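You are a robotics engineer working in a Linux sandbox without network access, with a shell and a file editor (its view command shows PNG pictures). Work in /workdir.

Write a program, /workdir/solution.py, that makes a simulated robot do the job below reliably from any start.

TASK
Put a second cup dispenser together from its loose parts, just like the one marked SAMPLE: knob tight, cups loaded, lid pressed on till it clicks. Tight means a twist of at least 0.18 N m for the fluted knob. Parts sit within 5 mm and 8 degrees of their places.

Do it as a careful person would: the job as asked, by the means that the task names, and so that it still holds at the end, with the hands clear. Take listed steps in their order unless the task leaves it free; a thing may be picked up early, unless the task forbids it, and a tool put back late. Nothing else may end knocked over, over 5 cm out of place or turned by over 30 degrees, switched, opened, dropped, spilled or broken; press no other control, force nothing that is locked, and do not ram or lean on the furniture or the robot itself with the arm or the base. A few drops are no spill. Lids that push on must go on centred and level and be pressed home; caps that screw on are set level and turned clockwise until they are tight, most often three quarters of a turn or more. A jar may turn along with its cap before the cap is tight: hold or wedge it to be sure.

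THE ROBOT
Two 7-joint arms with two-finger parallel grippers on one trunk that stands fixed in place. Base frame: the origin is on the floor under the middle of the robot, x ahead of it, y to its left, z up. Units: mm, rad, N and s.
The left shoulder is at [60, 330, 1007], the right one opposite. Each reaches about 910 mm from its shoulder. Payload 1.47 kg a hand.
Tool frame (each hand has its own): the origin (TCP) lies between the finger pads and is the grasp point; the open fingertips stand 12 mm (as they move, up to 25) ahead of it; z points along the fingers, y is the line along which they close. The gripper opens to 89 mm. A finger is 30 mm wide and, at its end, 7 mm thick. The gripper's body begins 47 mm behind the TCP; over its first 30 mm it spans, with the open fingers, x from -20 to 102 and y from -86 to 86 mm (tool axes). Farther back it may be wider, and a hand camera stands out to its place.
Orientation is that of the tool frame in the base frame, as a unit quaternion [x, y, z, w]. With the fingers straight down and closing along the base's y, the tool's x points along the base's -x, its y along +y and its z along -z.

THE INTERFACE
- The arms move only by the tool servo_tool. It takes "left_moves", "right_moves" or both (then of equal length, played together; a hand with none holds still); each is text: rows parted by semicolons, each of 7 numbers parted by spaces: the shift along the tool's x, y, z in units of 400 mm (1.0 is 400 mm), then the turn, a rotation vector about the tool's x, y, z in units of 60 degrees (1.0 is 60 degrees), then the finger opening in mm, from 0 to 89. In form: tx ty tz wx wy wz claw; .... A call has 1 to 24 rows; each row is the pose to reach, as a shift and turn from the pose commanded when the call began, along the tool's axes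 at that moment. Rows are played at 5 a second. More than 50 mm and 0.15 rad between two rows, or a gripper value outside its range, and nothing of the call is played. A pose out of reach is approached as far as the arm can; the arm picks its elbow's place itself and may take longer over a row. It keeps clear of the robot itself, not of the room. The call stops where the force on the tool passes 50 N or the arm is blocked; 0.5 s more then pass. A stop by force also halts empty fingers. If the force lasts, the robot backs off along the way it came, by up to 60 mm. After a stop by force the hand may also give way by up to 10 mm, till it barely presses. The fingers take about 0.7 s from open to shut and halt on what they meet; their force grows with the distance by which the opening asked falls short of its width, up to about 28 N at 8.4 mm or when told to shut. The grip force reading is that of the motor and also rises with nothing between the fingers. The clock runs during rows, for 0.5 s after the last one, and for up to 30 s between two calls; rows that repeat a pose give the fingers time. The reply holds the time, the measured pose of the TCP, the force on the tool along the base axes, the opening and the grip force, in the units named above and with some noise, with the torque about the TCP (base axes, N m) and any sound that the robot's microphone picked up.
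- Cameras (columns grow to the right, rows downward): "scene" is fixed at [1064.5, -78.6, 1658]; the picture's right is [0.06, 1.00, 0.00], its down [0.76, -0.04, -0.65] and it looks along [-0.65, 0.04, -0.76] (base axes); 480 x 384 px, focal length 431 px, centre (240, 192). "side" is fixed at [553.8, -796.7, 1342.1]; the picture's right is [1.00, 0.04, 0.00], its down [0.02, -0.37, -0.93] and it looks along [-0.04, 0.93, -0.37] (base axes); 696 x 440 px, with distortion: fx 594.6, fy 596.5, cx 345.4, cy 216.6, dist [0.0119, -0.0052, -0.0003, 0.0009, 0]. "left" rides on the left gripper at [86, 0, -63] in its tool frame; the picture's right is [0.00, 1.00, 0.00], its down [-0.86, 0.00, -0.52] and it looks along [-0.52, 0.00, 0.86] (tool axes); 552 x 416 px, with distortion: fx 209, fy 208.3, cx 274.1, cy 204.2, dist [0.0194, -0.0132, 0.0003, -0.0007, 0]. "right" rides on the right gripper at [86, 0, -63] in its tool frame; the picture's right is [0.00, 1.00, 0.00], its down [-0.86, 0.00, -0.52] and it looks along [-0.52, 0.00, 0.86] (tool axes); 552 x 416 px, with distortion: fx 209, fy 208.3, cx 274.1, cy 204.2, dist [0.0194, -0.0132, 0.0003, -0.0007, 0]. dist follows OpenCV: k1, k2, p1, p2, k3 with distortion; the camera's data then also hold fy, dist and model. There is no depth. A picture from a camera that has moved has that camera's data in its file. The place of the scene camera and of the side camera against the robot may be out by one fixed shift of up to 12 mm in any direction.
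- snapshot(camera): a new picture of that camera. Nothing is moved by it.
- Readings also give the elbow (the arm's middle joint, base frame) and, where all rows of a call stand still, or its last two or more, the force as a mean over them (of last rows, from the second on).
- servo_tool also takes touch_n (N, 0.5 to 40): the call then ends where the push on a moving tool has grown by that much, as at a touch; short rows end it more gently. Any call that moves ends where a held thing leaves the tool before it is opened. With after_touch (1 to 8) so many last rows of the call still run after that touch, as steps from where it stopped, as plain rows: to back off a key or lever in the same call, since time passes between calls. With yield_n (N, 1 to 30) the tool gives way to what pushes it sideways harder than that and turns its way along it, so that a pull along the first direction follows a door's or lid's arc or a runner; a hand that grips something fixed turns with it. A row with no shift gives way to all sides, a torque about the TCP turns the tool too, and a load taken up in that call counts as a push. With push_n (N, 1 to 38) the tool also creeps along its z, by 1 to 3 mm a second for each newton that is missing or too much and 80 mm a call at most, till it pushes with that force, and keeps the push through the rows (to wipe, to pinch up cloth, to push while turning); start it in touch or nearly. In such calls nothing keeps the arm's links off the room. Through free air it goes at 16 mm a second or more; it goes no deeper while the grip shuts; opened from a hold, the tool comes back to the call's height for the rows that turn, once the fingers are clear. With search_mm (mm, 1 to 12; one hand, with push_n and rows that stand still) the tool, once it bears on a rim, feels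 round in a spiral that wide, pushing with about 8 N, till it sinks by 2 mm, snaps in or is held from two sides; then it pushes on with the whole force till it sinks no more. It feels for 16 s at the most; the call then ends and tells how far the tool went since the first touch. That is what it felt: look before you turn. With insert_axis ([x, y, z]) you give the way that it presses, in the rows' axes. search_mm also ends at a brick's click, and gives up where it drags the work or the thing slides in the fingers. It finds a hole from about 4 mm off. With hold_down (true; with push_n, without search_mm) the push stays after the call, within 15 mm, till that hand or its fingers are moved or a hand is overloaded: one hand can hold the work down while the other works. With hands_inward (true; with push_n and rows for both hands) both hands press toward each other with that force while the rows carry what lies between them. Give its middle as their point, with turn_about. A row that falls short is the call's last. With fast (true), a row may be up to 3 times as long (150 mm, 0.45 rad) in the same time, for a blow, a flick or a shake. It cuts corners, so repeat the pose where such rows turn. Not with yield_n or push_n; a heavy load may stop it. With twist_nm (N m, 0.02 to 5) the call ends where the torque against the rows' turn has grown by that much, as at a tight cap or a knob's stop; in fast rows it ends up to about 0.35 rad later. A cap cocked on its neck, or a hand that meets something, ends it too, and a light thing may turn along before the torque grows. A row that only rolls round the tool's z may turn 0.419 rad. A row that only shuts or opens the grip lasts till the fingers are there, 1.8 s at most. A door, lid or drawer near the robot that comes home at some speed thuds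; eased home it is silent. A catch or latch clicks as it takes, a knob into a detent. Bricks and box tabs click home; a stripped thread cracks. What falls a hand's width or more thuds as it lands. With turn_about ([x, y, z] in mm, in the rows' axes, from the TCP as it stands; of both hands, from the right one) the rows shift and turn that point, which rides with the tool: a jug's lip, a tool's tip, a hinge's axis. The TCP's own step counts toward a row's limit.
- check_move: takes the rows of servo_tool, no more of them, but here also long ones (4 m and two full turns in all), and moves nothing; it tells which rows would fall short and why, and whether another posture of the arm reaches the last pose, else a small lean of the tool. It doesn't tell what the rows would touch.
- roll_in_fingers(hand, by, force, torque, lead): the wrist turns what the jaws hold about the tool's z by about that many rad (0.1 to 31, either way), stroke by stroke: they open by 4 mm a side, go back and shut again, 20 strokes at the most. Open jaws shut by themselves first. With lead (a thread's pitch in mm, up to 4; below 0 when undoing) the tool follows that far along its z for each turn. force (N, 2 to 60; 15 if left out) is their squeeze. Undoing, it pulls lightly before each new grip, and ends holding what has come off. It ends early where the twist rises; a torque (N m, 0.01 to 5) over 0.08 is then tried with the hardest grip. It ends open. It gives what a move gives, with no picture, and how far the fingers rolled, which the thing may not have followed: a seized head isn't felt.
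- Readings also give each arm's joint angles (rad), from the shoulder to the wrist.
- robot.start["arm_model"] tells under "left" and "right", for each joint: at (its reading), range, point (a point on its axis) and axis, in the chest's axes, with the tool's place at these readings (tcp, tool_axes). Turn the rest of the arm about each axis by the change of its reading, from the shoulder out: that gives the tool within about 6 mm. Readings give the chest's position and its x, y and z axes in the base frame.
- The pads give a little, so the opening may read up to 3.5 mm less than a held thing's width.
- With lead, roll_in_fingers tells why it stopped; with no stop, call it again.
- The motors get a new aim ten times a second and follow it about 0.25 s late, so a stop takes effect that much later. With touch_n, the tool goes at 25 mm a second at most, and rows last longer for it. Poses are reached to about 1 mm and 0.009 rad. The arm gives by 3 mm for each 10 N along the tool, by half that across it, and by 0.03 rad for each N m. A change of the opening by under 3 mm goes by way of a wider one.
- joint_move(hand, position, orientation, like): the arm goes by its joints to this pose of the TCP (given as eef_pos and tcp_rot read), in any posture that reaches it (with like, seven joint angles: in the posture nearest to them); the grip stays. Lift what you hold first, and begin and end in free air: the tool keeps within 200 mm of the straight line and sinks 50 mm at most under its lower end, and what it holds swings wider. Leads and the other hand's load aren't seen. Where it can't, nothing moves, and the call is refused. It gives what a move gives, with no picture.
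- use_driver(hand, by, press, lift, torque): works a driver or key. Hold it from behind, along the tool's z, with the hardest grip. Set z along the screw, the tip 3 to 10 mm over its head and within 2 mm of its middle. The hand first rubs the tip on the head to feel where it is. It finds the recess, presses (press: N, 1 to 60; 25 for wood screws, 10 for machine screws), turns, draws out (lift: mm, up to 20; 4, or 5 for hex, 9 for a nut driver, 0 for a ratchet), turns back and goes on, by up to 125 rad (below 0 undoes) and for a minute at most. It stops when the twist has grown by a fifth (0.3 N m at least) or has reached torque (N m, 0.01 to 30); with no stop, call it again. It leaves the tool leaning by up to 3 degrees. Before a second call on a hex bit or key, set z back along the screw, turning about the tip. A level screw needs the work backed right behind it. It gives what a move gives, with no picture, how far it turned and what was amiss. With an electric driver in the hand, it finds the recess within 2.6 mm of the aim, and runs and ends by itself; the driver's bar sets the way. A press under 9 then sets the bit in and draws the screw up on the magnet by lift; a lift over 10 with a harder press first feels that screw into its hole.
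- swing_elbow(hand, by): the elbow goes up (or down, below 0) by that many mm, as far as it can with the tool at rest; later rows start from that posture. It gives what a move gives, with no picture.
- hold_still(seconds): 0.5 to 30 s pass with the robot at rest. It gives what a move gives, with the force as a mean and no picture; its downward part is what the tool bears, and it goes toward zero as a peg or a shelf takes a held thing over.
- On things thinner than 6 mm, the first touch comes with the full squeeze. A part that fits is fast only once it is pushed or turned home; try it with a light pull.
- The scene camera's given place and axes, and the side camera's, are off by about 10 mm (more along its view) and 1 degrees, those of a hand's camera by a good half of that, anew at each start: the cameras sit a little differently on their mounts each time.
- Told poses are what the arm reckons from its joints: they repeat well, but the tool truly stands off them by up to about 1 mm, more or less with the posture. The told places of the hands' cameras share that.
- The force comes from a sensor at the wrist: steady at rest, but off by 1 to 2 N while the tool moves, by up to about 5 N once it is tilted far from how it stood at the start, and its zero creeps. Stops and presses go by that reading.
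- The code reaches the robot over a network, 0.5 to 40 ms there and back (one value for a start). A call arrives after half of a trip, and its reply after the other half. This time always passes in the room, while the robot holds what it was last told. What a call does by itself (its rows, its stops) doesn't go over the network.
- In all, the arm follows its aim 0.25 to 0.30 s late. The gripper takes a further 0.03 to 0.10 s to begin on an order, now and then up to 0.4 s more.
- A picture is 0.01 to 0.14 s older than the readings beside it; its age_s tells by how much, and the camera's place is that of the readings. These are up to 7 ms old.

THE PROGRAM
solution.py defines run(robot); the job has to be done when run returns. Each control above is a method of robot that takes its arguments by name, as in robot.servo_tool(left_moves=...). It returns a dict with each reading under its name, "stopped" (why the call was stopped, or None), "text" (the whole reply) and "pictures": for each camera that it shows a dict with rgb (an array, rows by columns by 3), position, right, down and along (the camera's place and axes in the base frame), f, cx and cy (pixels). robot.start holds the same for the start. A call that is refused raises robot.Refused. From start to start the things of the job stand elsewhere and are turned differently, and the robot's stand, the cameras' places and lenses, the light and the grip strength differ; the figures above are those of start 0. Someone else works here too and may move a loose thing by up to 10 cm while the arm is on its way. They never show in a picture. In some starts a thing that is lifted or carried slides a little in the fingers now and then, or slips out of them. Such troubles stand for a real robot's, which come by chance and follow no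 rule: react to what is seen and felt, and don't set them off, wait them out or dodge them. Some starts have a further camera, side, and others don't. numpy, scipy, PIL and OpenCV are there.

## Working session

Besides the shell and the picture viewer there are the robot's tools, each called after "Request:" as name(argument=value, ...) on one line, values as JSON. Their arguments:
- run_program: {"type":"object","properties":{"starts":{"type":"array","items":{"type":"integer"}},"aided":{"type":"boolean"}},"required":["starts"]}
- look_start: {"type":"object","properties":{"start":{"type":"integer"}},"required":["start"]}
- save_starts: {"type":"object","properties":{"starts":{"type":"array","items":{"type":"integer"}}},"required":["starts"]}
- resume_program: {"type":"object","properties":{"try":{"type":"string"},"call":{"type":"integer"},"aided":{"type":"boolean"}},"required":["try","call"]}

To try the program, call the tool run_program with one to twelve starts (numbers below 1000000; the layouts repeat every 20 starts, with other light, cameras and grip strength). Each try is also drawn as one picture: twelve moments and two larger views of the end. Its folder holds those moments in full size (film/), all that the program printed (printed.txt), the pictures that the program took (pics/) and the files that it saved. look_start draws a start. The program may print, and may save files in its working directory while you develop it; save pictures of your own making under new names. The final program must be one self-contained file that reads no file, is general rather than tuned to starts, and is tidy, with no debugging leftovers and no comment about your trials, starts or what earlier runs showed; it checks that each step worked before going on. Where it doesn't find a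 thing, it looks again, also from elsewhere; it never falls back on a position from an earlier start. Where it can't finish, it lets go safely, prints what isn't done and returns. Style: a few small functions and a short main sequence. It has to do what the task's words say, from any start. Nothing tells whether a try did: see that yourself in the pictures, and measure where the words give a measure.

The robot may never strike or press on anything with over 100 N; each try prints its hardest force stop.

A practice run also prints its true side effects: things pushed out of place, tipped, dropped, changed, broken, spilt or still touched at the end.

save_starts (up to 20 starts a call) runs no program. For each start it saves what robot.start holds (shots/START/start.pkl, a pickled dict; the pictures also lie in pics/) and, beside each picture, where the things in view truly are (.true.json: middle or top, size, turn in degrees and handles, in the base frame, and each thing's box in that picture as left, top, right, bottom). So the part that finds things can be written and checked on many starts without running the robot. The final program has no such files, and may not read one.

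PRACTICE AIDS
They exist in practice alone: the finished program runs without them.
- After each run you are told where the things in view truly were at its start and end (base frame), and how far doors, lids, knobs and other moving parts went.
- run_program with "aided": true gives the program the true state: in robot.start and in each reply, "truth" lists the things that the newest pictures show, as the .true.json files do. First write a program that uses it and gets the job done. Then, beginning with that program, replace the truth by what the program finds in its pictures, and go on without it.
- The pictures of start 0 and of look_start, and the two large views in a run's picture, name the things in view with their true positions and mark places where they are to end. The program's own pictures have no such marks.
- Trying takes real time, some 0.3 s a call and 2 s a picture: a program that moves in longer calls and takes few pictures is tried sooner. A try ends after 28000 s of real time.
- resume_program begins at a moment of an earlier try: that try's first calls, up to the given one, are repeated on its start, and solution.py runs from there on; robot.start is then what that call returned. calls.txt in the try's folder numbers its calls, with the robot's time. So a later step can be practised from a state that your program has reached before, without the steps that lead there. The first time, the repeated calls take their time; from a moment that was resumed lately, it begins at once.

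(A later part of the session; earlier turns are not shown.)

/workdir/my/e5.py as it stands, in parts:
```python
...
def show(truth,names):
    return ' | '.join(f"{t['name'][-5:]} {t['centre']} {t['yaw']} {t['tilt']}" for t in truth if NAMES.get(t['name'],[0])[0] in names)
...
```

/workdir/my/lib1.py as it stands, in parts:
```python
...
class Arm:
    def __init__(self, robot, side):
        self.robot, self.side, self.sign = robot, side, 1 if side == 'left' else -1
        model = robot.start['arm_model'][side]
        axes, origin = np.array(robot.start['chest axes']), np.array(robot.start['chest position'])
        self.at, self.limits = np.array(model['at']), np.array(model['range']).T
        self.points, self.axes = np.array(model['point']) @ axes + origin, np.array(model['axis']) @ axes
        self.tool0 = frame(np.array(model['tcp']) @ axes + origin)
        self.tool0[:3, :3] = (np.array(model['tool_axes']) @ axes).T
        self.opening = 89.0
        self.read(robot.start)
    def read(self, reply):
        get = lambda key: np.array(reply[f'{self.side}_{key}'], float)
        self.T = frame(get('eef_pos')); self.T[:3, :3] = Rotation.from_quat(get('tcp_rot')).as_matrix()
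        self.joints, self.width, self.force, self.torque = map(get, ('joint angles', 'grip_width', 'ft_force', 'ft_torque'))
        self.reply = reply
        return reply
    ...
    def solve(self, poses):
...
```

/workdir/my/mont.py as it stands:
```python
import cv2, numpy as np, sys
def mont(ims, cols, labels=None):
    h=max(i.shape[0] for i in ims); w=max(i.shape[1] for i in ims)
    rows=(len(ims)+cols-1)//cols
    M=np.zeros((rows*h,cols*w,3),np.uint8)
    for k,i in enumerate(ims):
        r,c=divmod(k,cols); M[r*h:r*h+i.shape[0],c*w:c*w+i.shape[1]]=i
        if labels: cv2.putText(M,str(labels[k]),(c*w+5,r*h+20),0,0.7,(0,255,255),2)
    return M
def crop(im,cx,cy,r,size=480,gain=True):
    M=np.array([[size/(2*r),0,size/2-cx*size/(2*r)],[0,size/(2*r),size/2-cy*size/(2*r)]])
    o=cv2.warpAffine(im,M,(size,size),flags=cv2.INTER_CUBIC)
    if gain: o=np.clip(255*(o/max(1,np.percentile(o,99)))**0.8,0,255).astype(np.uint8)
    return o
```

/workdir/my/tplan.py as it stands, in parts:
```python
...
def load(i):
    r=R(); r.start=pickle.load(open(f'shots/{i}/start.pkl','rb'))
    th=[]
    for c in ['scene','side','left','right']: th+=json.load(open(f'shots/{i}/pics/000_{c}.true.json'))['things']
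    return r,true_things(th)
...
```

View /workdir/my/a.png

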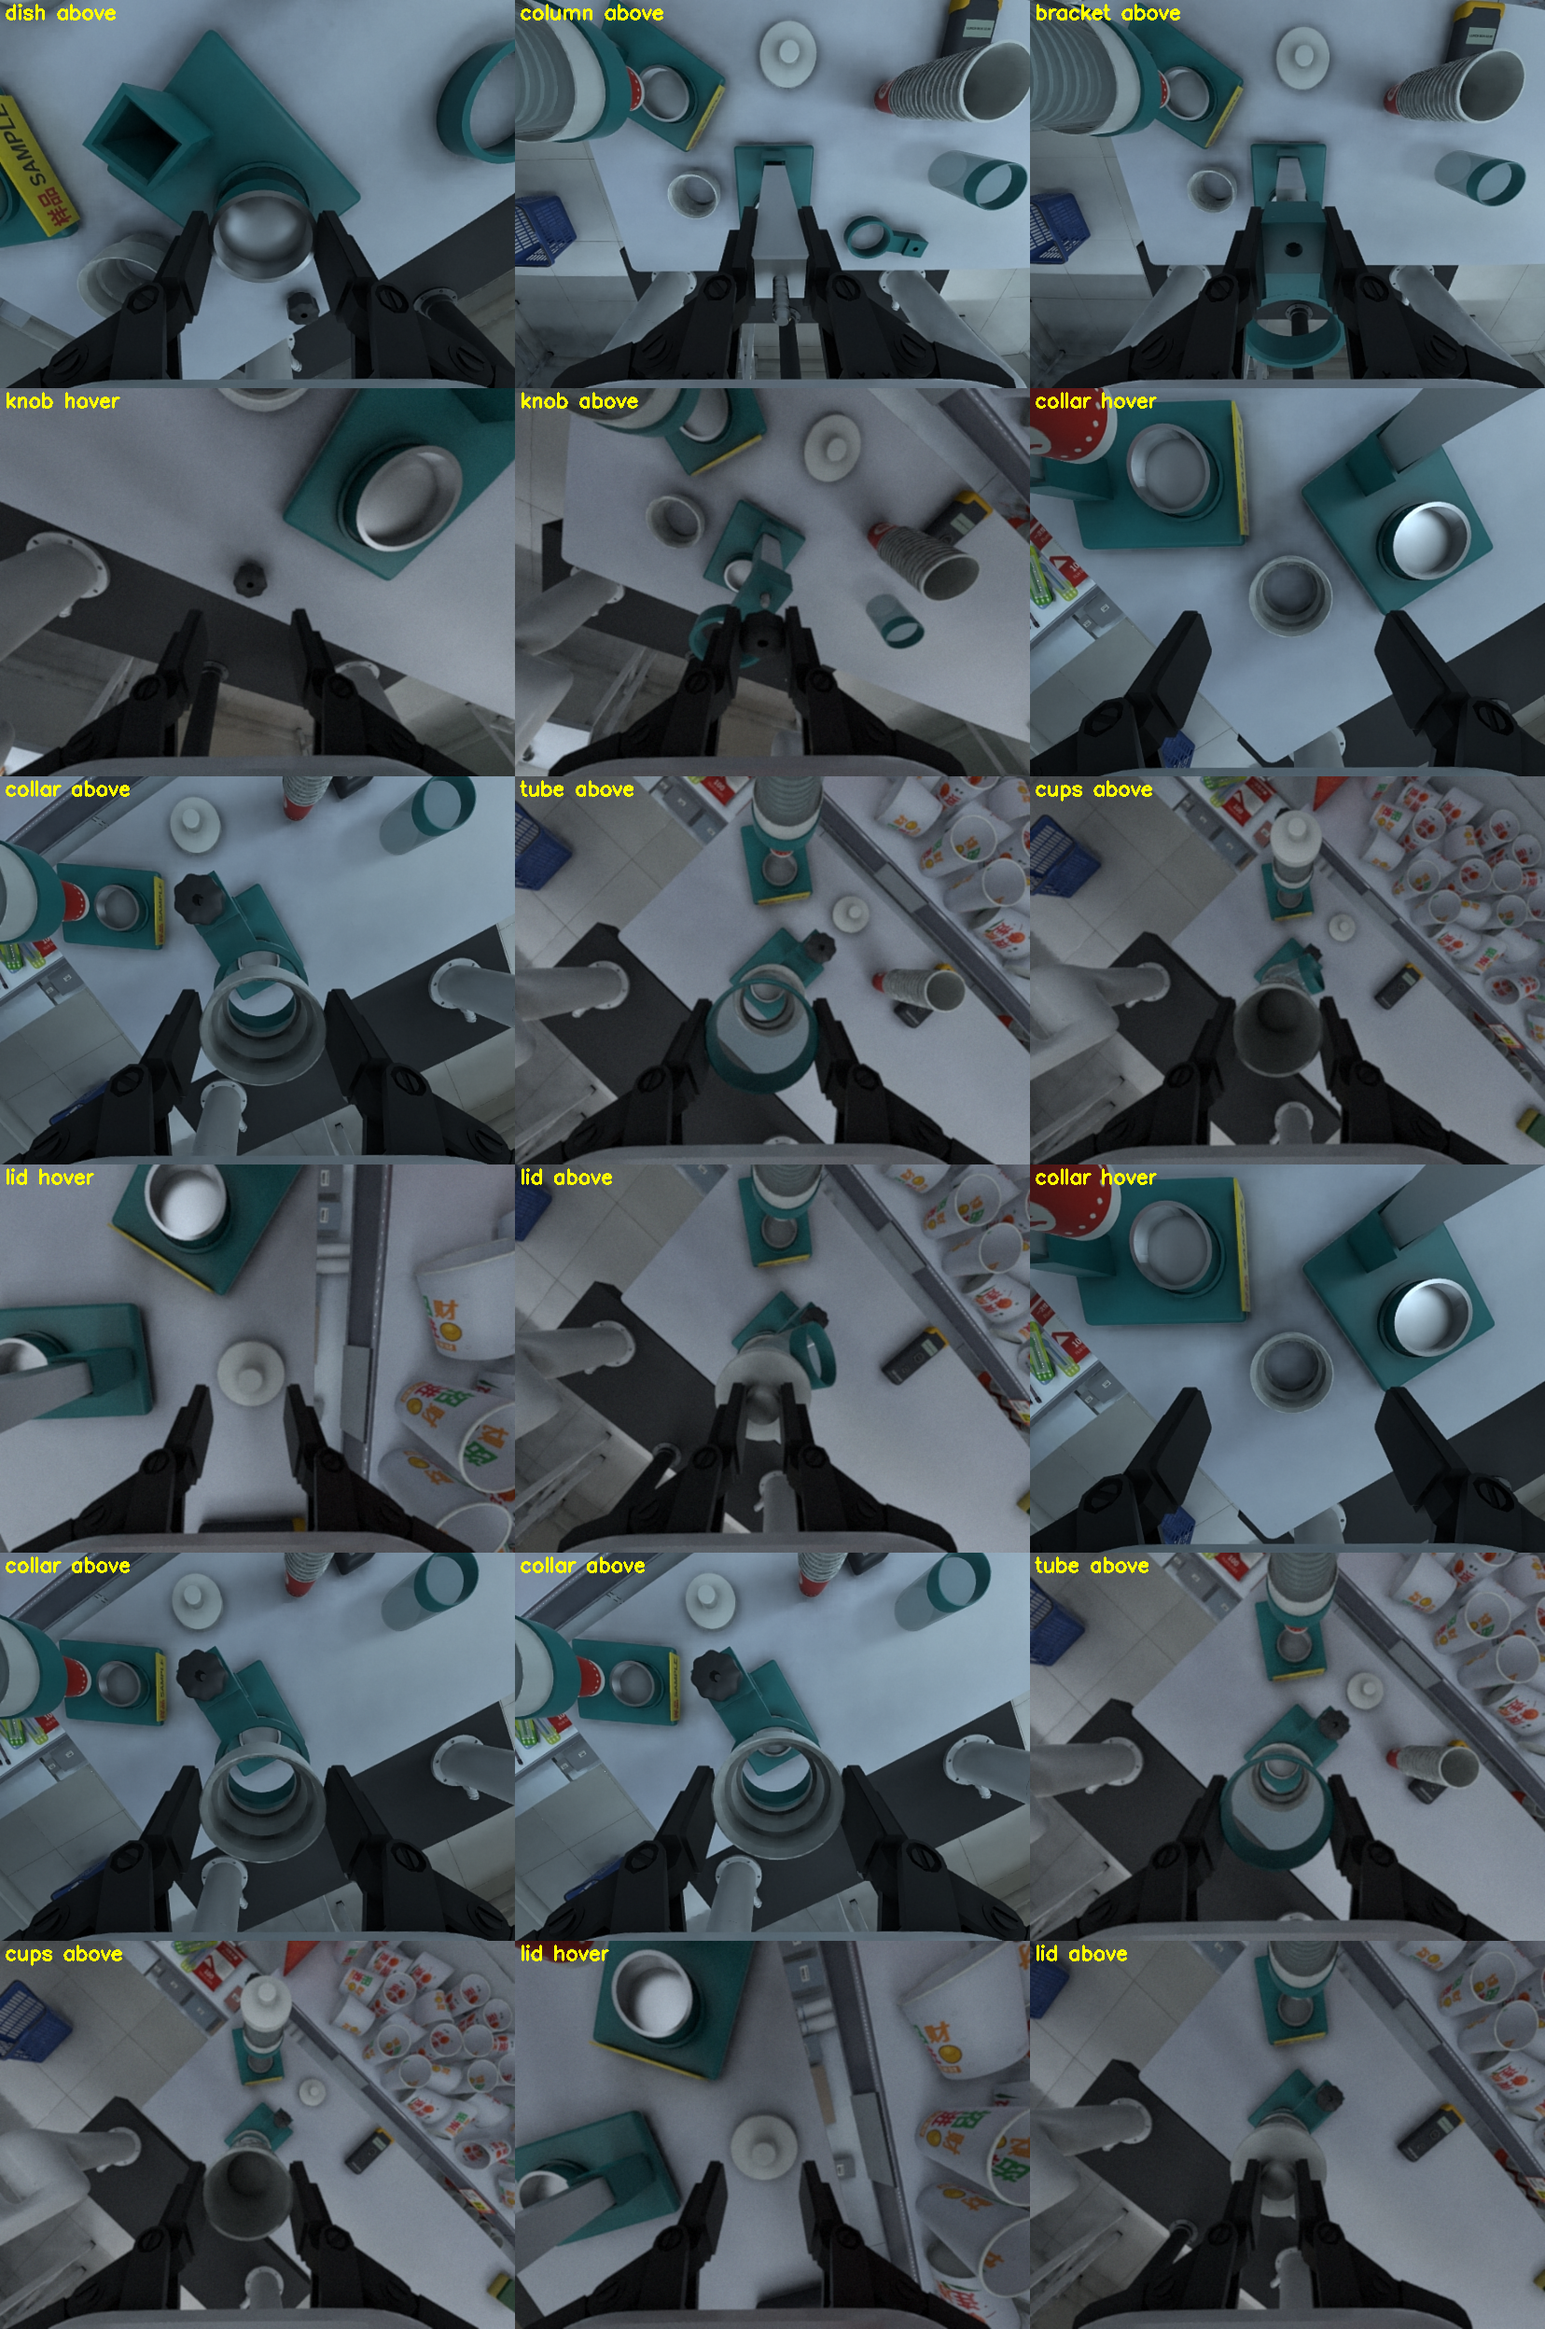

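```bash
mkdir -p /workdir/src; cd /workdir; cat > src/a_model.py <<'EOF'
"""Assemble a cup dispenser from its loose parts, guided by the two hand cameras.

Lengths are in mm and angles in degrees. A frame is a 4 x 4 matrix. A part's frame has its origin
at the part's foot, z up and x toward the column. A hand pose is (x, y, z, heading, tilt): heading
is the direction in which the hand camera stands out, tilt leans the fingers that way.
"""
from collections import namedtuple
from itertools import product

import cv2
import numpy as np
from scipy.spatial.transform import Rotation

# ---------------------------------------------------------------- the parts

TABLE = 900.0
WORK_AREA = (220, 830), (-400, 340)
COLUMN_X = 72.0
TEAL, RED, DARK, GREY = range(4)

# An upright piece of a part. a, b: lower and upper radius if round, else half length and width.
Solid = namedtuple('Solid', 'round x a b z0 z1 bore colour')


def ring(radius, z0, z1, colour, bore=0, x=0, top=None):
    return Solid(True, x, radius, top or radius, z0, z1, bore, colour)


def block(a, b, z0, z1, colour, bore=0, x=0):
    return Solid(False, x, a, b, z0, z1, bore, colour)


SHAPES = {
    'base': [block(70, 55, 2, 15, TEAL, x=24), ring(34.5, 16, 21, TEAL, 31.5),
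             block(15, 15, 16, 61, TEAL, 12.5, COLUMN_X)],
    'dish': [ring(29, 0, 18, GREY, 26)],
    'column': [block(11, 11, 0, 144, GREY), ring(3, 144, 162, GREY)],
    'bracket': [ring(36, 0, 17.5, TEAL, 31.3), block(12, 14, 0, 17.5, TEAL, x=46),
                block(15, 15, 0, 23.5, TEAL, x=COLUMN_X)],
    'knob': [ring(14, 2, 17, DARK, 3)],
    'collar': [ring(29, 0, 17.5, GREY, 24), ring(33.5, 17.5, 35, GREY, 31.5)],
    'tube': [ring(29, 0, 59, GREY, 27), ring(29, 59, 75, TEAL, 27)],
    'cups': [ring(16.5, 0, 50, RED, top=22), ring(25, 50, 136, GREY, 23)],
    'lid': [ring(33, 0, 12, GREY), ring(10.5, 12, 30, GREY)],
    'scanner': [block(62, 24, 2, 23, DARK)],
}
PERIOD = {'base': 360, 'sample': 360, 'bracket': 360, 'scanner': 180, 'column': 90}

# grip_x, width, low: where the fingers hold the part, how wide it is there, how low they may reach.
# on: the part that takes it. x, z: its place in the base's frame. entry: height where it enters.
Step = namedtuple('Step', 'grip_x width low tilt on x z entry')
STEPS = {
    'dish': Step(0, 58, 7, 10, 'base', 0, 16, 21),
    'column': Step(0, 22, 105, 15, 'base', COLUMN_X, 16, 61),
    'bracket': Step(COLUMN_X, 30, 3, 10, 'column', 0, 143, 178),
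    'knob': Step(0, 27, 3, 0, 'column', COLUMN_X, 167, 178),
    'collar': Step(0, 67, 19.5, 15, 'bracket', 0, 143, 161),
    'tube': Step(0, 58, 45, 30, 'collar', 0, 165, 178),
    'cups': Step(0, 50, 112, 30, 'tube', 0, 96, 240),
    'lid': Step(0, 21, 14.5, 15, 'tube', 0, 230, 240),
}
SHAPES['sample'] = SHAPES['base'] + [
    s._replace(x=s.x + step.x, z0=s.z0 + step.z, z1=s.z1 + step.z)
    for name, step in STEPS.items() for s in SHAPES[name]]

# ---------------------------------------------------------------- geometry

UP = np.array([0.0, 0.0, 1.0])


def frame(position, turn=(0, 0, 0)):
    """Frames from positions and rotation vectors."""
    position, turn = np.broadcast_arrays(position, turn)
    T = np.tile(np.eye(4), position.shape[:-1] + (1, 1))
    T[..., :3, :3] = Rotation.from_rotvec(np.radians(turn)).as_matrix()
    T[..., :3, 3] = position
    return T


def nudge(six):
    return frame(six[..., :3], six[..., 3:])


def offset(T):
    return np.r_[T[:3, 3], np.degrees(Rotation.from_matrix(T[:3, :3]).as_rotvec())]


def inverse(T):
    return np.linalg.inv(T)


def apply(T, points):
    return points @ np.swapaxes(T[..., :3, :3], -1, -2) + T[..., None, :3, 3]


def yaw_of(T):
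    return np.degrees(np.arctan2(T[1, 0], T[0, 0]))


def wrap(angle, period=360.0):
    return (angle + period / 2) % period - period / 2


def fingertip(opening):
    """How far the fingertips stand ahead of the TCP."""
    return np.sqrt(55 ** 2 - (opening / 2 - 9) ** 2) - 30


def contour(s, a, b, z, spacing):
    """Points round a solid at height z, and their tangents."""
    if s.round:
        t = np.linspace(0, 2 * np.pi, max(8, int(2 * np.pi * a / spacing)), endpoint=False)
        return np.c_[s.x + a * np.cos(t), a * np.sin(t), z + 0 * t], np.c_[-np.sin(t), np.cos(t), 0 * t]
    corners = np.array([[a, b, 0], [-a, b, 0], [-a, -b, 0], [a, -b, 0]]) + [s.x, 0, z]
    return joined(segment(p, q, spacing) for p, q in zip(corners, np.roll(corners, 1, 0)))


def segment(p, q, spacing):
    length = np.linalg.norm(np.subtract(q, p))
    count = max(1, int(length / spacing))
    return np.linspace(p, q, count + 2)[1:-1], np.tile(np.subtract(q, p) / length, (count, 1))


def joined(pieces):
    return tuple(map(np.concatenate, zip(*pieces)))


def edges(name, eye=None, spacing=4.0):
    """A part's edges in its own frame; without an eye, only those that show from anywhere above."""
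    pieces = []
    for s in SHAPES[name]:
        pieces.append(contour(s, s.b if s.round else s.a, s.b, s.z1, spacing))
        uprights = [] if s.round else [((i * s.a, j * s.b),) * 2 for i in (-1, 1) for j in (-1, 1)]
        if eye is not None:
            pieces.append(contour(s, s.a, s.b, s.z0, spacing))
            pieces += [contour(s, s.bore, s.bore, s.z1, spacing)] * bool(s.bore)
            if s.round:
                graze = np.arccos(s.a / max(s.a, np.hypot(eye[0] - s.x, eye[1])))
                angles = np.arctan2(eye[1], eye[0] - s.x) + np.array([-graze, graze])
                uprights = [np.outer([s.a, s.b], [np.cos(t), np.sin(t)]) for t in angles]
        pieces += [segment((s.x + p[0], p[1], s.z0), (s.x + q[0], q[1], s.z1), spacing) for p, q in uprights]
    return joined(pieces)


def inner_points(name):
    """Points within a part's material, and the colour that each should show."""
    pieces = []
    for s in SHAPES[name]:
        a, b = ((size + s.bore) / 2 if s.bore else 0.75 * size for size in (s.a, s.b))
        points = contour(s, a, b, 0.25 * s.z0 + 0.75 * s.z1, 0.7 * a)[0]
        pieces.append((points, np.full(len(points), s.colour)))
    return joined(pieces)


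def crossing(s, points, rays, a, b):
    """From where to where the rays lie within a solid's walls, as fractions of their length."""
    p, d = points[:, :2] - [s.x, 0], rays[:, :2]
    if s.round:
        dd, pd = (d * d).sum(1), (p * d).sum(1)
        root = np.sqrt(np.maximum(pd ** 2 - dd * ((p * p).sum(1) - ((a + b) / 2) ** 2), 0))
        return (-pd - root) / dd, (-pd + root) / dd
    t = np.sort([(-p - [a, b]) / d, (-p + [a, b]) / d], 0)
    return t[0].max(1), t[1].min(1)


def hidden(name, T, points, eye, skin=0.5):
    """Which points the part hides from the eye."""
    points = apply(inverse(T), points)
    rays = apply(inverse(T), eye[None]) - points + 1e-7
    result = np.zeros(len(points), bool)
    for s in SHAPES[name]:
        z = np.sort((np.array([[s.z0 + skin], [s.z1 - skin]]) - points[:, 2]) / rays[:, 2], 0)
        near, far = crossing(s, points, rays, s.a - skin, s.b - skin)
        near, far = np.maximum(near, z[0]).clip(0), np.minimum(far, z[1]).clip(None, 1)
        bore_near, bore_far = crossing(s, points, rays, s.bore + skin, s.bore + skin)
        result |= (far > near) & ((near < bore_near) | (far > bore_far))
    return result


def distance(name, T, points):
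    """Distance of points from a part, its hollows taken as filled."""
    x, y, z = np.moveaxis((points - T[:3, 3]) @ T[:3, :3], -1, 0)
    result = np.inf
    for s in SHAPES[name]:
        if s.round:
            side = (np.hypot(x - s.x, y) - s.b).clip(0)
        else:
            side = np.hypot((abs(x - s.x) - s.a).clip(0), (abs(y) - s.b).clip(0))
        result = np.minimum(result, np.hypot(side, np.maximum(z - s.z1, s.z0 - z).clip(0)))
    return result

EOF
cat > src/b_vision.py <<'EOF'

# ---------------------------------------------------------------- vision

# Expected errors: x, y, z and the turns about these axes.
MOUNT_ERROR = np.array([7, 7, 7, 0.7, 0.7, 0.7])
ON_TABLE = np.array([10, 10, 0.01, 0.01, 0.01, 10])


class View:
    """A picture of a hand camera, prepared for matching."""

    def __init__(self, arm, picture):
        self.arm, self.tool, self.opening = arm, arm.T, float(arm.width)
        self.lens = np.array([[picture['f'], 0, picture['cx']],
                              [0, picture.get('fy', picture['f']), picture['cy']], [0, 0, 1]])
        self.told = frame(picture['position'])
        self.told[:3, :3] = np.c_[picture['right'], picture['down'], picture['along']]
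        rgb = np.float32(picture['rgb'])
        maps = cv2.initUndistortRectifyMap(self.lens, np.float64(picture.get('dist', np.zeros(5))), None,
                                           self.lens, rgb.shape[1::-1], cv2.CV_32F)
        rgb = cv2.GaussianBlur(cv2.remap(rgb, *maps, cv2.INTER_CUBIC, borderMode=cv2.BORDER_REPLICATE), (0, 0), 0.7)
        self.rgb = rgb = rgb.clip(0) / np.percentile(rgb, 85)
        dx, dy = (cv2.Scharr(rgb, -1, *order, scale=1 / 32) for order in ((1, 0), (0, 1)))
        energy = (dx * dx + dy * dy).sum(2)
        self.noise = 0.012 + 2 * np.sqrt(np.percentile(energy, 35))
        self.grain = np.dstack([(dx * dx - dy * dy).sum(2), 2 * (dx * dy).sum(2)]) / (energy + self.noise ** 2)[..., None]
        r, g, b = np.moveaxis(rgb, 2, 0)
        teal = ((np.minimum(g, b) - r) / (g + r + 0.15) * 8 - 0.9).clip(0, 1)
        red = ((r - g) / (g + r + 0.15) * 8 - 1.2).clip(0, 1)
        dark = (3.2 - 6 * rgb.max(2)).clip(0, 1) * (1 - teal) * (1 - red)
        self.colours = np.dstack([teal, red, dark, 1 - teal - red - dark])
        self.mask_hand()

    @property
    def camera(self):
        return self.told @ self.arm.mount

    def project(self, points, T=np.eye(4)):
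        M = np.float32(self.lens @ (inverse(self.camera) @ T)[..., :3, :])
        q = apply(M, np.float32(points))
        return q[..., :2] / q[..., 2:].clip(1)

    def mask_hand(self):
        self.clear = np.zeros(self.rgb.shape[:2], np.float32)
        self.clear[3:-35, 3:-3] = 1
        y, tip = self.opening / 2, fingertip(self.opening)
        finger = [(0, tip + 1), (9, tip + 1), (20, tip - 45), (0, tip - 45)]
        links = [(2, tip - 40), (35, tip - 36), (70, -65), (-5, -65)]
        for outline, side in product((finger, links), (-1, 1)):
            corners = [(x, side * (y + out - 1), z) for out, z in outline for x in (-16, 16)]
            cv2.fillConvexPoly(self.clear, cv2.convexHull(np.int32(self.project(corners, self.tool))), 0)
        self.clear = cv2.erode(self.clear, np.ones((5, 5)))

    def visible_edges(self, name, things):
        """The edge points of a thing that nothing hides, and their tangents."""
        T, eye = things[name], self.camera[:3, 3]
        own_eye = apply(inverse(T), eye[None])[0]
        points, tangents = edges(name, own_eye, np.linalg.norm(own_eye) / 70)
        points, tangents = apply(T, points), tangents @ T[:3, :3].T
        seen = lookup(self.clear, self.project(points)) > 0.9
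        for other, where in things.items():
            seen[seen] = ~hidden(other, where, points[seen], eye)
        return points[seen], tangents[seen]

    def finger_edges(self):
        y, tip = self.opening / 2, fingertip(self.opening)
        outline = np.array([(15, y + 7, tip), (15, y, tip), (-15, y, tip), (-15, y, tip - 25)])
        points, tangents = joined(segment(p * [1, side, 1], q * [1, side, 1], 1.5)
                                  for side in (-1, 1) for p, q in zip(outline, outline[1:]))
        return apply(self.tool, points), tangents @ self.tool[:3, :3].T

    def edge_match(self, points, tangents, T=np.eye(4)):
        """Sum of how well edges run along the tangents (-1 to 1 each), and how many points count."""
        at = self.project(points, T)
        u, v = np.moveaxis(self.project(points + tangents, T) - at, -1, 0)
        grain, clear = lookup(self.grain, at), lookup(self.clear, at)
        match = (grain[..., 0] * (v * v - u * u) - grain[..., 1] * 2 * u * v) / (u * u + v * v + 1e-3)
        return (match * clear).sum(-1), clear.sum(-1)

    def colour_match(self, points, colours, T):
        at = self.project(points, T)
        match, clear = lookup(self.colours, at)[..., np.arange(len(colours)), colours], lookup(self.clear, at)
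        return (match * clear).sum(-1), clear.sum(-1)

    def edge_errors(self, points, tangents, reach):
        """For each point: pixels to the nearest edge, their change with the point, and a weight."""
        at = self.project(points)
        normal = (self.project(points + tangents) - at)[:, ::-1] * [1, -1]
        normal /= np.linalg.norm(normal, axis=1, keepdims=True) + 1e-9
        across = np.arange(-reach - 0.75, reach + 0.8, 0.25)
        profile = lookup(self.rgb, at[:, None] + normal[:, None] * across[:, None], cv2.INTER_CUBIC)
        slope = np.linalg.norm(profile[:, 4:] - profile[:, :-4], axis=2)
        peaks = slope[:, 1:-1] * (slope[:, 1:-1] >= np.maximum(slope[:, 2:], slope[:, :-2]))
        peaks, across = peaks / (peaks + 2 * self.noise), across[3:-3]
        best = (peaks * np.exp(-1.5 * (across / reach) ** 2)).argmax(1)
        change = np.stack([((self.project(points + step) - at) * normal).sum(1) for step in np.eye(3)], 1)
        return across[best], change, peaks[np.arange(len(best)), best] ** 2


def lookup(image, at, method=cv2.INTER_LINEAR):
    if not at.size:
        return np.zeros(at.shape[:-1] + image.shape[2:])
    return cv2.remap(image, np.float32(at).reshape(-1, at.shape[-2], 2), None, method).reshape(
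        at.shape[:-1] + image.shape[2:])


def mean_match(sums, doubt):
    total, count = np.sum(sums, 0)
    return total / (count + doubt)


def lever(points, change, pivot):
    """How the errors change as the points shift along and turn about the pivot's axes."""
    return np.c_[change @ pivot[:3, :3], np.radians(np.cross(points - pivot[:3, 3], change)) @ pivot[:3, :3]]


def fit(views, things, groups, reaches, calibrate=False):
    """Move groups of things, each (names, pivot, expected error), until their edges meet the pictures."""
    arms = list({view.arm: None for view in views}) if calibrate else []
    sigma = np.concatenate([group[2] for group in groups] + [MOUNT_ERROR for _ in arms])
    state = np.concatenate([np.zeros(6 * len(groups))] + [offset(arm.mount) for arm in arms]).reshape(-1, 6)
    first = dict(things)
    for reach in reaches:
        rows = []
        for view in views:
            seen = [(k, *view.visible_edges(name, things)) for k, group in enumerate(groups) for name in group[0]]
            for k, points, tangents in seen + [(None, *view.finger_edges())] * calibrate:
                error, change, weight = view.edge_errors(points, tangents, reach)
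                J = np.zeros((len(points),) + state.shape)
                if k is not None:
                    J[:, k] = lever(points, change, groups[k][1] @ frame(state[k, :3]))
                if calibrate:
                    J[:, len(groups) + arms.index(view.arm)] = -lever(points, change, view.camera)
                rows.append((error, J.reshape(len(points), state.size), weight))
        error, J, weight = joined(rows)
        step = np.zeros(state.size)
        for _ in range(8):
            JW = J.T * (0.3 * weight / (1 + ((error - J @ step) / (0.35 * reach)) ** 2) ** 2)
            step = np.linalg.solve(JW @ J + np.diag(sigma ** -2.0), JW @ error - state.ravel() / sigma ** 2)
        state += step.reshape(-1, 6)
        for (names, pivot, _), six in zip(groups, state):
            things.update({name: pivot @ nudge(six) @ inverse(pivot) @ first[name] for name in names})
        for arm, six in zip(arms, state[len(groups):]):
            arm.mount = nudge(six)


def likeness(views, things, name):
    """How well the pictures show a thing at its place: edges, colours, and the number of edge points."""
    sums = [view.edge_match(*view.visible_edges(name, things)) for view in views]
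    colour = mean_match([view.colour_match(*inner_points(name), things[name]) for view in views], 1e-3)
    return mean_match(sums, 5), colour, np.sum(sums, 0)[1]


def candidates(views, name, count):
    """The likeliest upright places of a thing anywhere in the work area."""
    step = 10 if name in ('base', 'sample', 'scanner') else 4
    grid = np.stack(np.meshgrid(*(np.arange(*span, step) for span in WORK_AREA), TABLE), -1).reshape(-1, 3)
    inner, outline = inner_points(name), edges(name, spacing=2 * step)
    places, scores = [], []
    for yaw in np.arange(0, PERIOD.get(name, 1), 15):
        T = frame(grid, UP * yaw)
        colour = mean_match([view.colour_match(*inner, T) for view in views], len(inner[0]) / 2)
        likely = colour > min(0.55, colour.max() - 0.01)
        places.append(T[likely])
        scores.append(colour[likely] + mean_match([view.edge_match(*outline, T[likely]) for view in views],
                                                  len(outline[0])))
    places, scores = np.concatenate(places), np.concatenate(scores)
    for _ in range(count):
        best = places[scores.argmax()]
        yield best, scores.max()
        scores[np.linalg.norm(places[:, :3, 3] - best[:3, 3], axis=1) < 15] = -1

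EOF
cat > my/dev.py <<'EOF'
import pickle,time,sys,glob,json
sys.path.insert(0,'/workdir/my')
from mont import *
exec(open('/workdir/src/a_model.py').read()+open('/workdir/src/b_vision.py').read())
np.set_printoptions(suppress=True,precision=2,linewidth=160)
NAMES = {'dispenser base': ('base', 24), 'drip dish': ('dish', 0), 'square column': ('column', 0), 'ring bracket': ('bracket', 25.5), 'collar': ('collar', 0),
  'clear tube': ('tube', 0), 'cup stack': ('cups', 0), 'fluted knob': ('knob', 0), 'dispenser lid': ('lid', 0), 'sample cup dispenser': ('sample', 23),'pocket scanner':('scanner',0)}
def true_things(truth):
    out = {}
    for t in truth:
        if t['name'] in NAMES:
            n, off = NAMES[t['name']]
            out[n] = frame([*t['centre'][:2], t['foot_top_z'][0]], UP*(t['yaw'] + 90)) @ frame([-off, 0, 0])
    return out
class FA:
    def __init__(s): s.mount=np.eye(4)
def mkviews(L,arms=None):
    arms=arms or {'left':FA(),'right':FA()}; V=[]
    for l in L:
        a=arms[l['cam']]; a.T=l['T']; a.width=l['width']; V.append(View(a,l['pic']))
    return V,arms
def survey(i):
    L=pickle.load(open(glob.glob(f'/workdir/runs/01[01]_start{i}/log.pkl')[0],'rb'))
    th=[]
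    for c in ['scene','side','left','right']: th+=json.load(open(f'/workdir/shots/{i%20}/pics/000_{c}.true.json'))['things']
    return (*mkviews(L),true_things(th))
def draw(v,things,z=2,fingers=False):
    im=np.uint8(np.clip(v.rgb[:,:,::-1]*190,0,255)); im[v.clear<.5,0]+=50
    im=cv2.resize(im,None,fx=z,fy=z,interpolation=cv2.INTER_CUBIC)
    for P in [v.visible_edges(n,things)[0] for n in things]+[v.finger_edges()[0]]*fingers:
        for a in v.project(P): cv2.circle(im,tuple(int(t) for t in (a*z+(z-1)/2)*8),8,(0,0,255),-1,cv2.LINE_AA,3)
    return im
EOF
cat > my/t1.py <<'EOF'
exec(open('my/dev.py').read())
V,arms,tr=survey(30)
for n in ['base','sample','bracket','scanner','knob','tube','cups','collar','lid','dish','column']:
    t0=time.time(); c=list(candidates(V,n,4))
    print(n,round(time.time()-t0,1),[(int(np.linalg.norm((T-tr.get(n,T))[:3,3])),int(wrap(yaw_of(T)-yaw_of(tr.get(n,T)),PERIOD.get(n,1))),round(float(s),2)) for T,s in c])
cv2.imwrite('my/a.png',mont([draw(v,tr,2,True) for v in V[2:]],2))
EOF
python3 my/t1.py
```

```text
base 0.5 [(6, 0, 1.21), (48, -180, 1.08), (16, 15, 0.97), (59, -165, 0.93)]
sample 2.3 [(5, 20, 0.62), (196, -55, 0.6), (167, 110, 0.56), (174, 95, 0.53)]
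bracket 3.4 [(202, -26, 1.03), (186, -11, 1.02), (2, 4, 0.97), (195, 4, 0.96)]
scanner 0.1 [(0, 0, 1.06), (0, 0, 0.98), (0, 0, 0.91), (0, 0, 0.89)]
knob 0.1 [(4, 0, 1.23), (473, 0, 1.13), (462, 0, 1.11), (467, 0, 1.05)]
tube 0.1 [(3, 0, 1.05), (12, 0, -1.0), (12, 0, -1.0), (12, 0, -1.0)]
cups 0.1 [(367, 0, 0.58), (371, 0, 0.5), (367, 0, -1.0), (367, 0, -1.0)]
collar 0.4 [(2, 0, 1.35), (94, 0, 1.24), (161, 0, 1.17), (103, 0, 1.13)]
lid 0.3 [(261, 0, 1.25), (3, 0, 1.25), (167, 0, 1.24), (269, 0, 1.14)]
dish 0.2 [(98, 0, 1.41), (2, 0, 1.36), (106, 0, 1.29), (264, 0, 1.23)]
column 3.8 [(3, -23, 1.21), (20, -23, 1.12), (14, 22, 1.11), (18, 37, 1.06)]<string>:121: RuntimeWarning: invalid value encountered in divide
```

View /workdir/my/a.png

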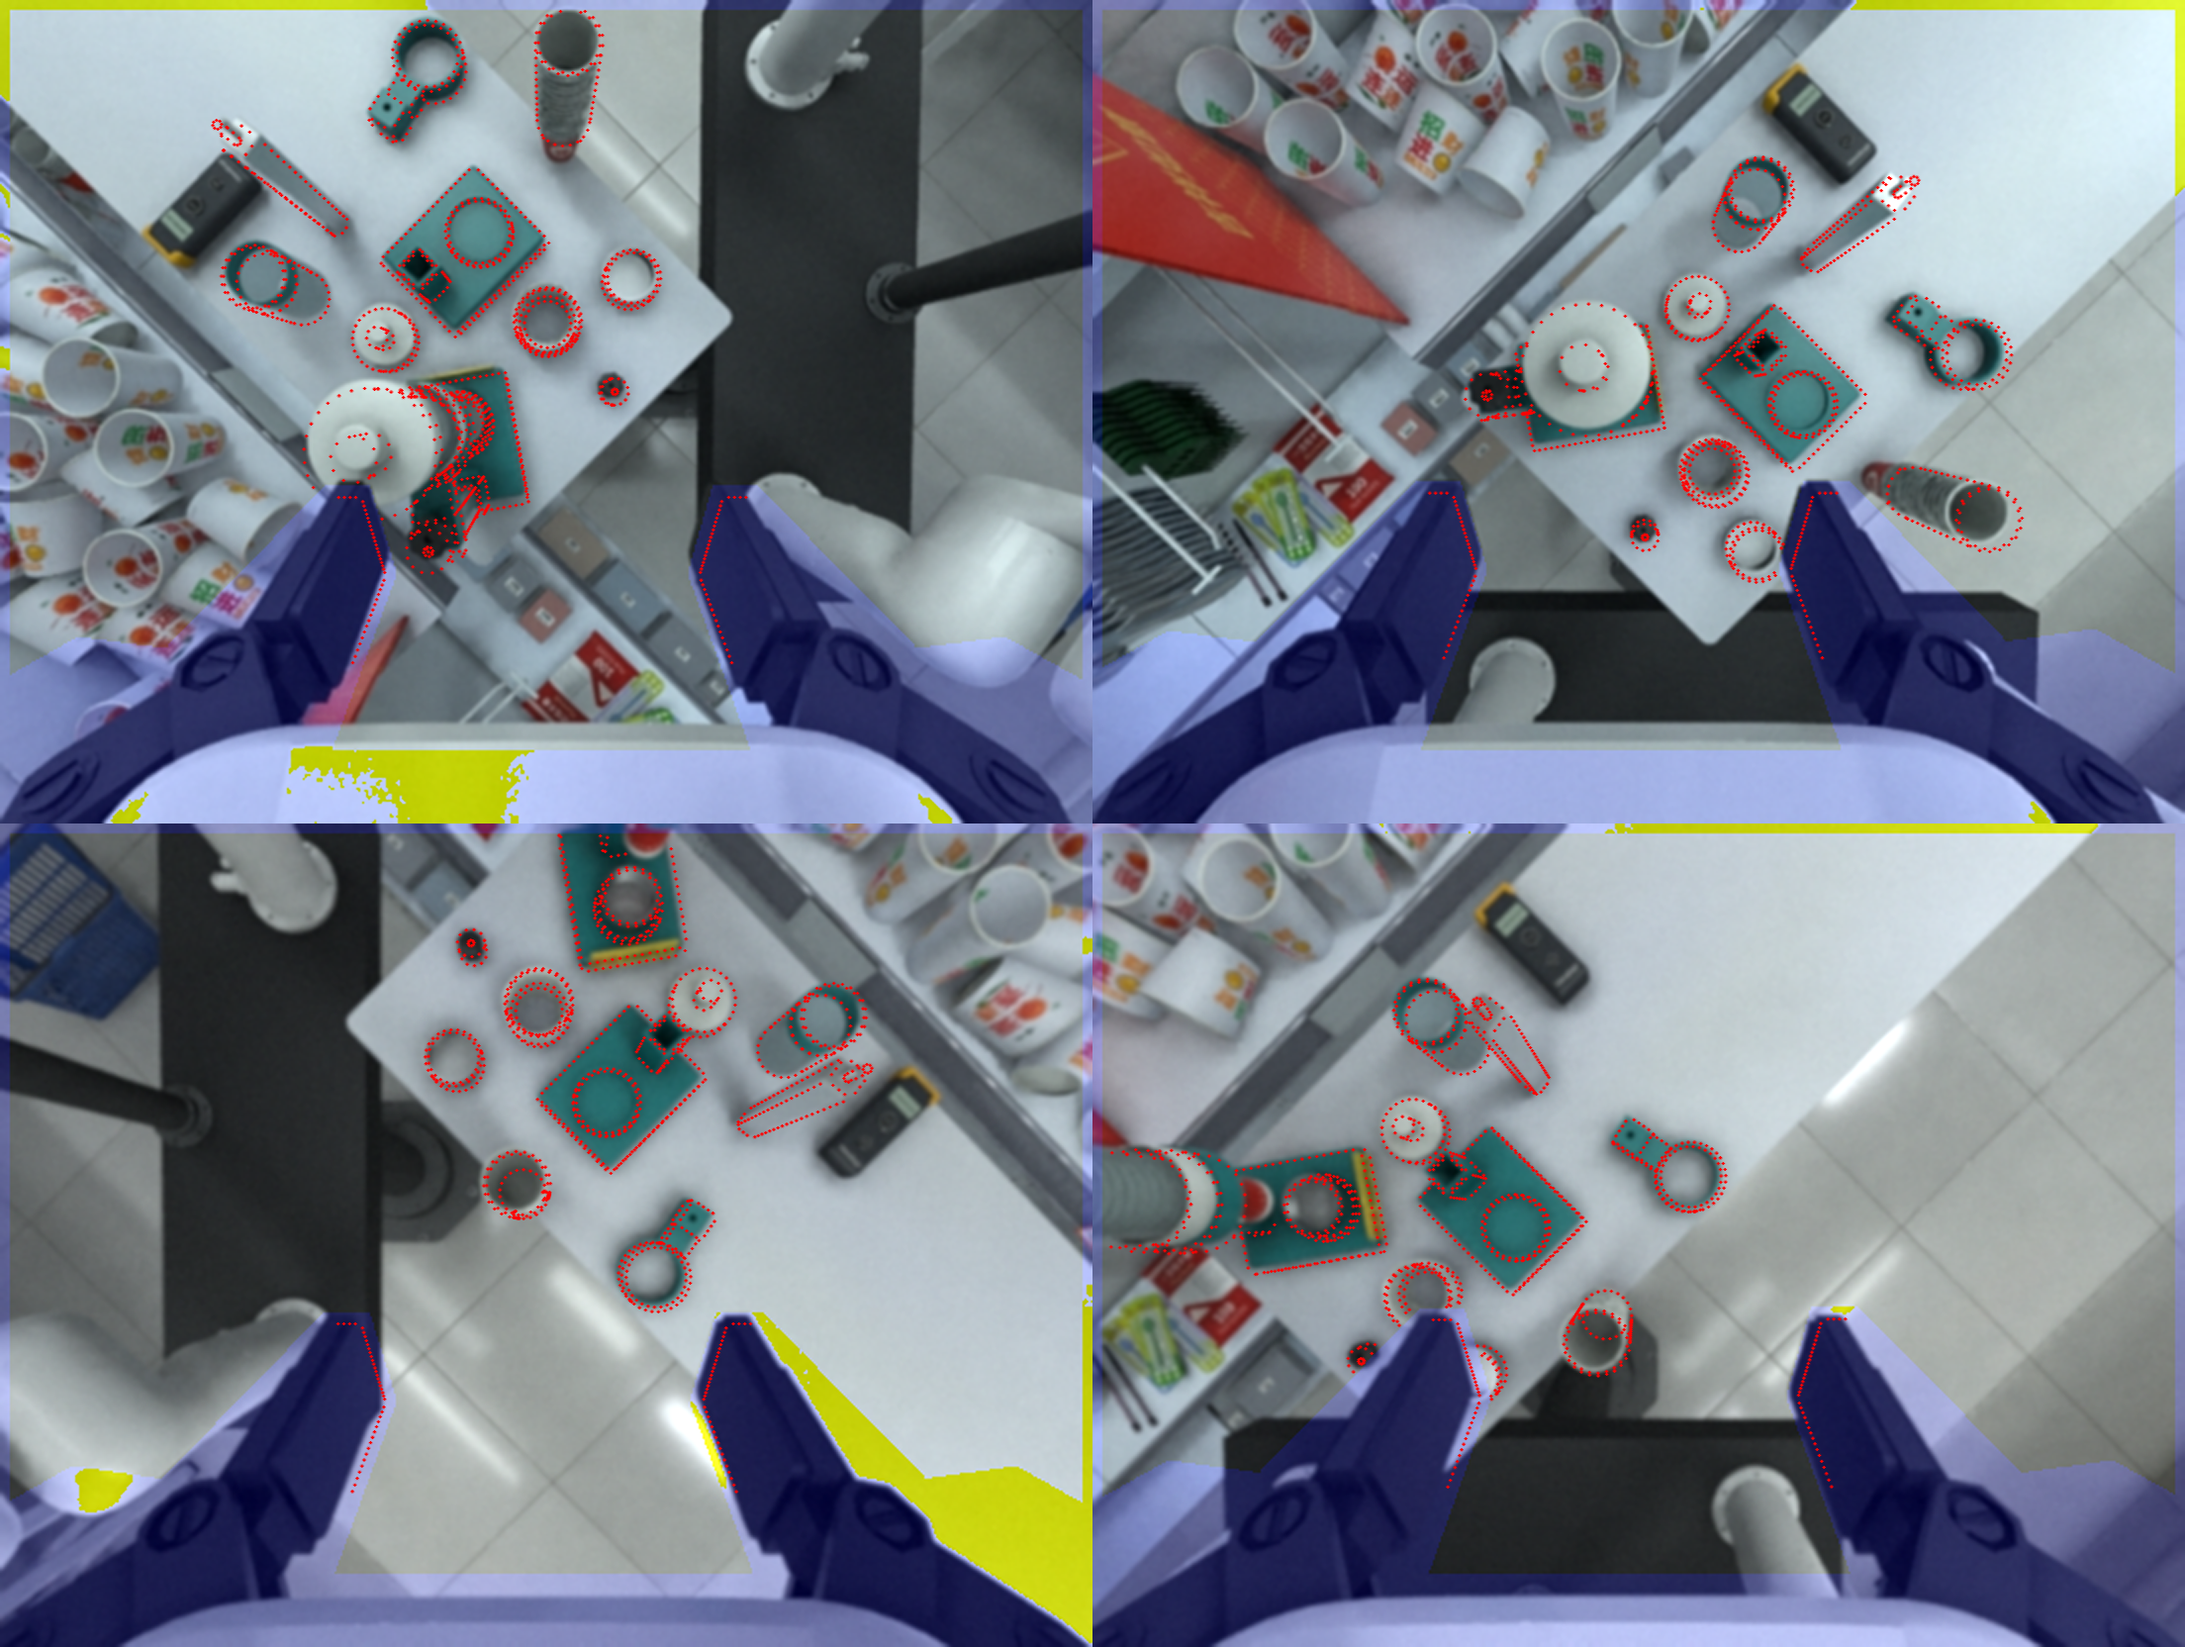

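```bash
cd /workdir; sed -i 's/im\[v.clear<.5,0\]+=50/im[v.clear<.5,0]|=64/' my/dev.py
cat > my/t2.py <<'EOF'
exec(open('my/dev.py').read())
fe=View.finger_edges
out=[]
for i in range(20,40):
    V,arms,tr=survey(i); th=dict(tr); t0=time.time()
    View.finger_edges=lambda s:(np.zeros((0,3)),np.zeros((0,3)))
    g=lambda ns:[([n],th[n],ON_TABLE*[.05,.05,1,1,1,.1]) for n in ns if n in th]
    fit(V,th,g(['base','bracket','knob','tube']),[10,8,6,4],True)
    fit(V,th,g([n for n in th if n not in('sample','scanner')]),[4,3,2,2,2],True)
    View.finger_edges=fe
    print(i,round(time.time()-t0,1),offset(arms['left'].mount),offset(arms['right'].mount),' '.join(f'{likeness(V,th,n)[0]:.2f}' for n in ['base','sample',*STEPS]))
    # rectified finger images on the plane y=+-opening/2 and x=15
    for a in arms.values():
        vs=[v for v in V if v.arm is a]
        for side in(-1,1):
            x,z=np.meshgrid(np.arange(-25,25,.2),np.arange(22,-40,-.2)); P=np.dstack([x,0*x+side*vs[0].opening/2,z])
            A=np.max([lookup(v.rgb,v.project(P,v.tool)) for v in vs],0)
            y,z=np.meshgrid(np.arange(30,80,.2),np.arange(22,-40,-.2)); P=np.dstack([0*y+15,side*y,z])
            B=np.max([lookup(v.rgb,v.project(P,v.tool)) for v in vs],0)
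            out.append(np.hstack([A,B]))
M=np.mean(out,0); M=np.uint8(np.clip(M,0,1)**.6*255)[:,:,::-1]; M=cv2.resize(M,None,fx=3,fy=3)
for x in(-15,15): cv2.line(M,(int((x+25)*15),0),(int((x+25)*15),930),(0,0,255),1)
for y in(44.4,51.4): cv2.line(M,(int(750+(y-30)*15),0),(int(750+(y-30)*15),930),(0,0,255),1)
for z in(12,0,-13): cv2.line(M,(0,int((22-z)*15)),(1500,int((22-z)*15)),(0,0,255),1)
cv2.imwrite('my/a.png',M)
EOF
python3 my/t2.py
```

```text
20 1.2 [ 1.72  0.95 -4.41 -0.13  0.07 -0.36] [ 3.62 -3.99 -2.64  0.19  0.04  0.08] 0.66 0.56 0.62 0.60 0.80 0.74 0.61 0.77 0.72 0.63
21 1.2 [ 0.63 -1.39 -0.44  0.1  -0.05 -0.14] [-1.66  1.52 -3.39  0.33  0.5  -0.34] 0.69 0.66 0.74 0.62 0.84 0.79 0.68 0.87 0.67 0.76
22 1.2 [ 2.68  4.02 -4.86 -0.09 -0.28  0.22] [-0.11 -2.7  -6.06  0.37  0.39 -0.23] 0.66 0.56 0.67 0.55 0.77 0.75 0.61 0.84 0.63 0.72
23 1.2 [-1.18  0.48  3.41  0.33 -0.38 -0.03] [-4.42 -5.05 -8.95  0.4  -0.4   0.03] 0.60 0.56 0.63 0.47 0.73 0.68 0.59 0.83 0.68 0.68
24 1.2 [  2.62   0.1  -10.81   0.17  -0.5    0.05] [ 0.54 -3.56 -0.22  0.17 -0.2   0.64] 0.67 0.63 0.61 0.50 0.77 0.77 0.63 0.88 0.70 0.71
25 1.2 [ 3.6   5.39 -4.29  0.83  0.02 -0.18] [ 5.28 -2.56  0.47 -0.4   0.05  0.45] 0.69 0.60 0.71 0.56 0.79 0.76 0.61 0.88 0.70 0.69
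26 2.4 [ -1.62  -3.8  -17.96  -0.03  -0.05   0.09] [ -0.49   2.76 -15.51   0.62   0.27  -0.17] 0.63 0.64 0.75 0.61 0.74 0.79 0.65 0.84 0.69 0.72
27 2.2 [-1.71  6.44  2.13 -0.55 -0.4  -0.48] [ 0.71  1.16  5.06 -0.15 -0.1  -0.23] 0.64 0.62 0.65 0.45 0.72 0.65 0.64 0.86 0.63 0.70
28 1.3 [-3.69  1.43 -1.57 -0.67 -0.04  0.11] [  3.92  -1.28 -11.09  -0.25  -0.49  -0.59] 0.67 0.57 0.68 0.49 0.76 0.77 0.63 0.86 0.69 0.62
29 1.1 [ 3.82 -1.    4.34  0.13  0.21 -0.53] [-0.31  3.9  10.26  0.28 -0.09 -0.01] 0.68 0.65 0.70 0.65 0.79 0.75 0.62 0.81 0.70 0.67
30 1.2 [ 2.09  2.61 -6.63 -0.4   0.1  -0.27] [ 0.04  0.53 -2.63 -0.32  0.36 -0.13] 0.66 0.62 0.75 0.55 0.74 0.78 0.65 0.84 0.70 0.67
31 1.3 [-4.98 -4.09  4.61 -0.61 -0.2   0.18] [-2.16  4.42 -4.58  0.14 -0.18  0.14] 0.60 0.59 0.61 0.53 0.75 0.74 0.60 0.80 0.60 0.71
32 1.7 [ 3.98  6.14  6.7  -0.1  -0.27  0.17] [-1.39 -2.84 -4.66 -0.02  0.52  0.05] 0.65 0.59 0.74 0.57 0.76 0.69 0.64 0.83 0.68 0.70
33 1.7 [ 1.21 -2.61  8.76 -0.28 -0.01  0.45] [-2.58  0.46  7.38  0.08  0.08  0.23] 0.69 0.61 0.70 0.64 0.75 0.72 0.66 0.87 0.76 0.64
34 1.6 [ 5.13  0.31  3.4  -0.31 -0.17  0.75] [ 2.03 -4.28 -3.48  0.61  0.32 -0.15] 0.68 0.67 0.75 0.52 0.77 0.77 0.56 0.89 0.65 0.68
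35 1.2 [-0.58  3.27  6.1  -0.6  -0.01  0.29] [-3.26  3.91 -3.54  1.04  0.03 -0.06] 0.63 0.52 0.68 0.56 0.73 0.75 0.57 0.85 0.69 0.66
36 1.2 [ 2.28 -2.56  4.88  0.13 -0.27 -0.02] [ -2.54   1.16 -13.26   0.52  -0.27  -0.78] 0.71 0.55 0.70 0.52 0.79 0.57 0.55 0.86 0.69 0.62
37 1.2 [ 5.54 -2.23 -3.38  0.5  -0.25 -0.28] [-4.3  -0.6   8.27  0.43  0.19  0.13] 0.66 0.63 0.70 0.55 0.79 0.72 0.67 0.79 0.69 0.69
38 1.8 [  2.05   3.43 -10.59   0.01   0.57   0.28] [-4.23  0.87 -8.07  0.29 -0.08  0.33] 0.64 0.56 0.62 0.51 0.75 0.68 0.64 0.78 0.65 0.68
39 1.2 [ 7.97  0.21 12.67 -0.26  0.25  0.61] [ 5.97 -4.91  2.25  0.15  0.02  0.43] 0.65 0.53 0.61 0.61 0.72 0.76 0.62 0.79 0.68 0.65<string>:121: RuntimeWarning: invalid value encountered in divide
```

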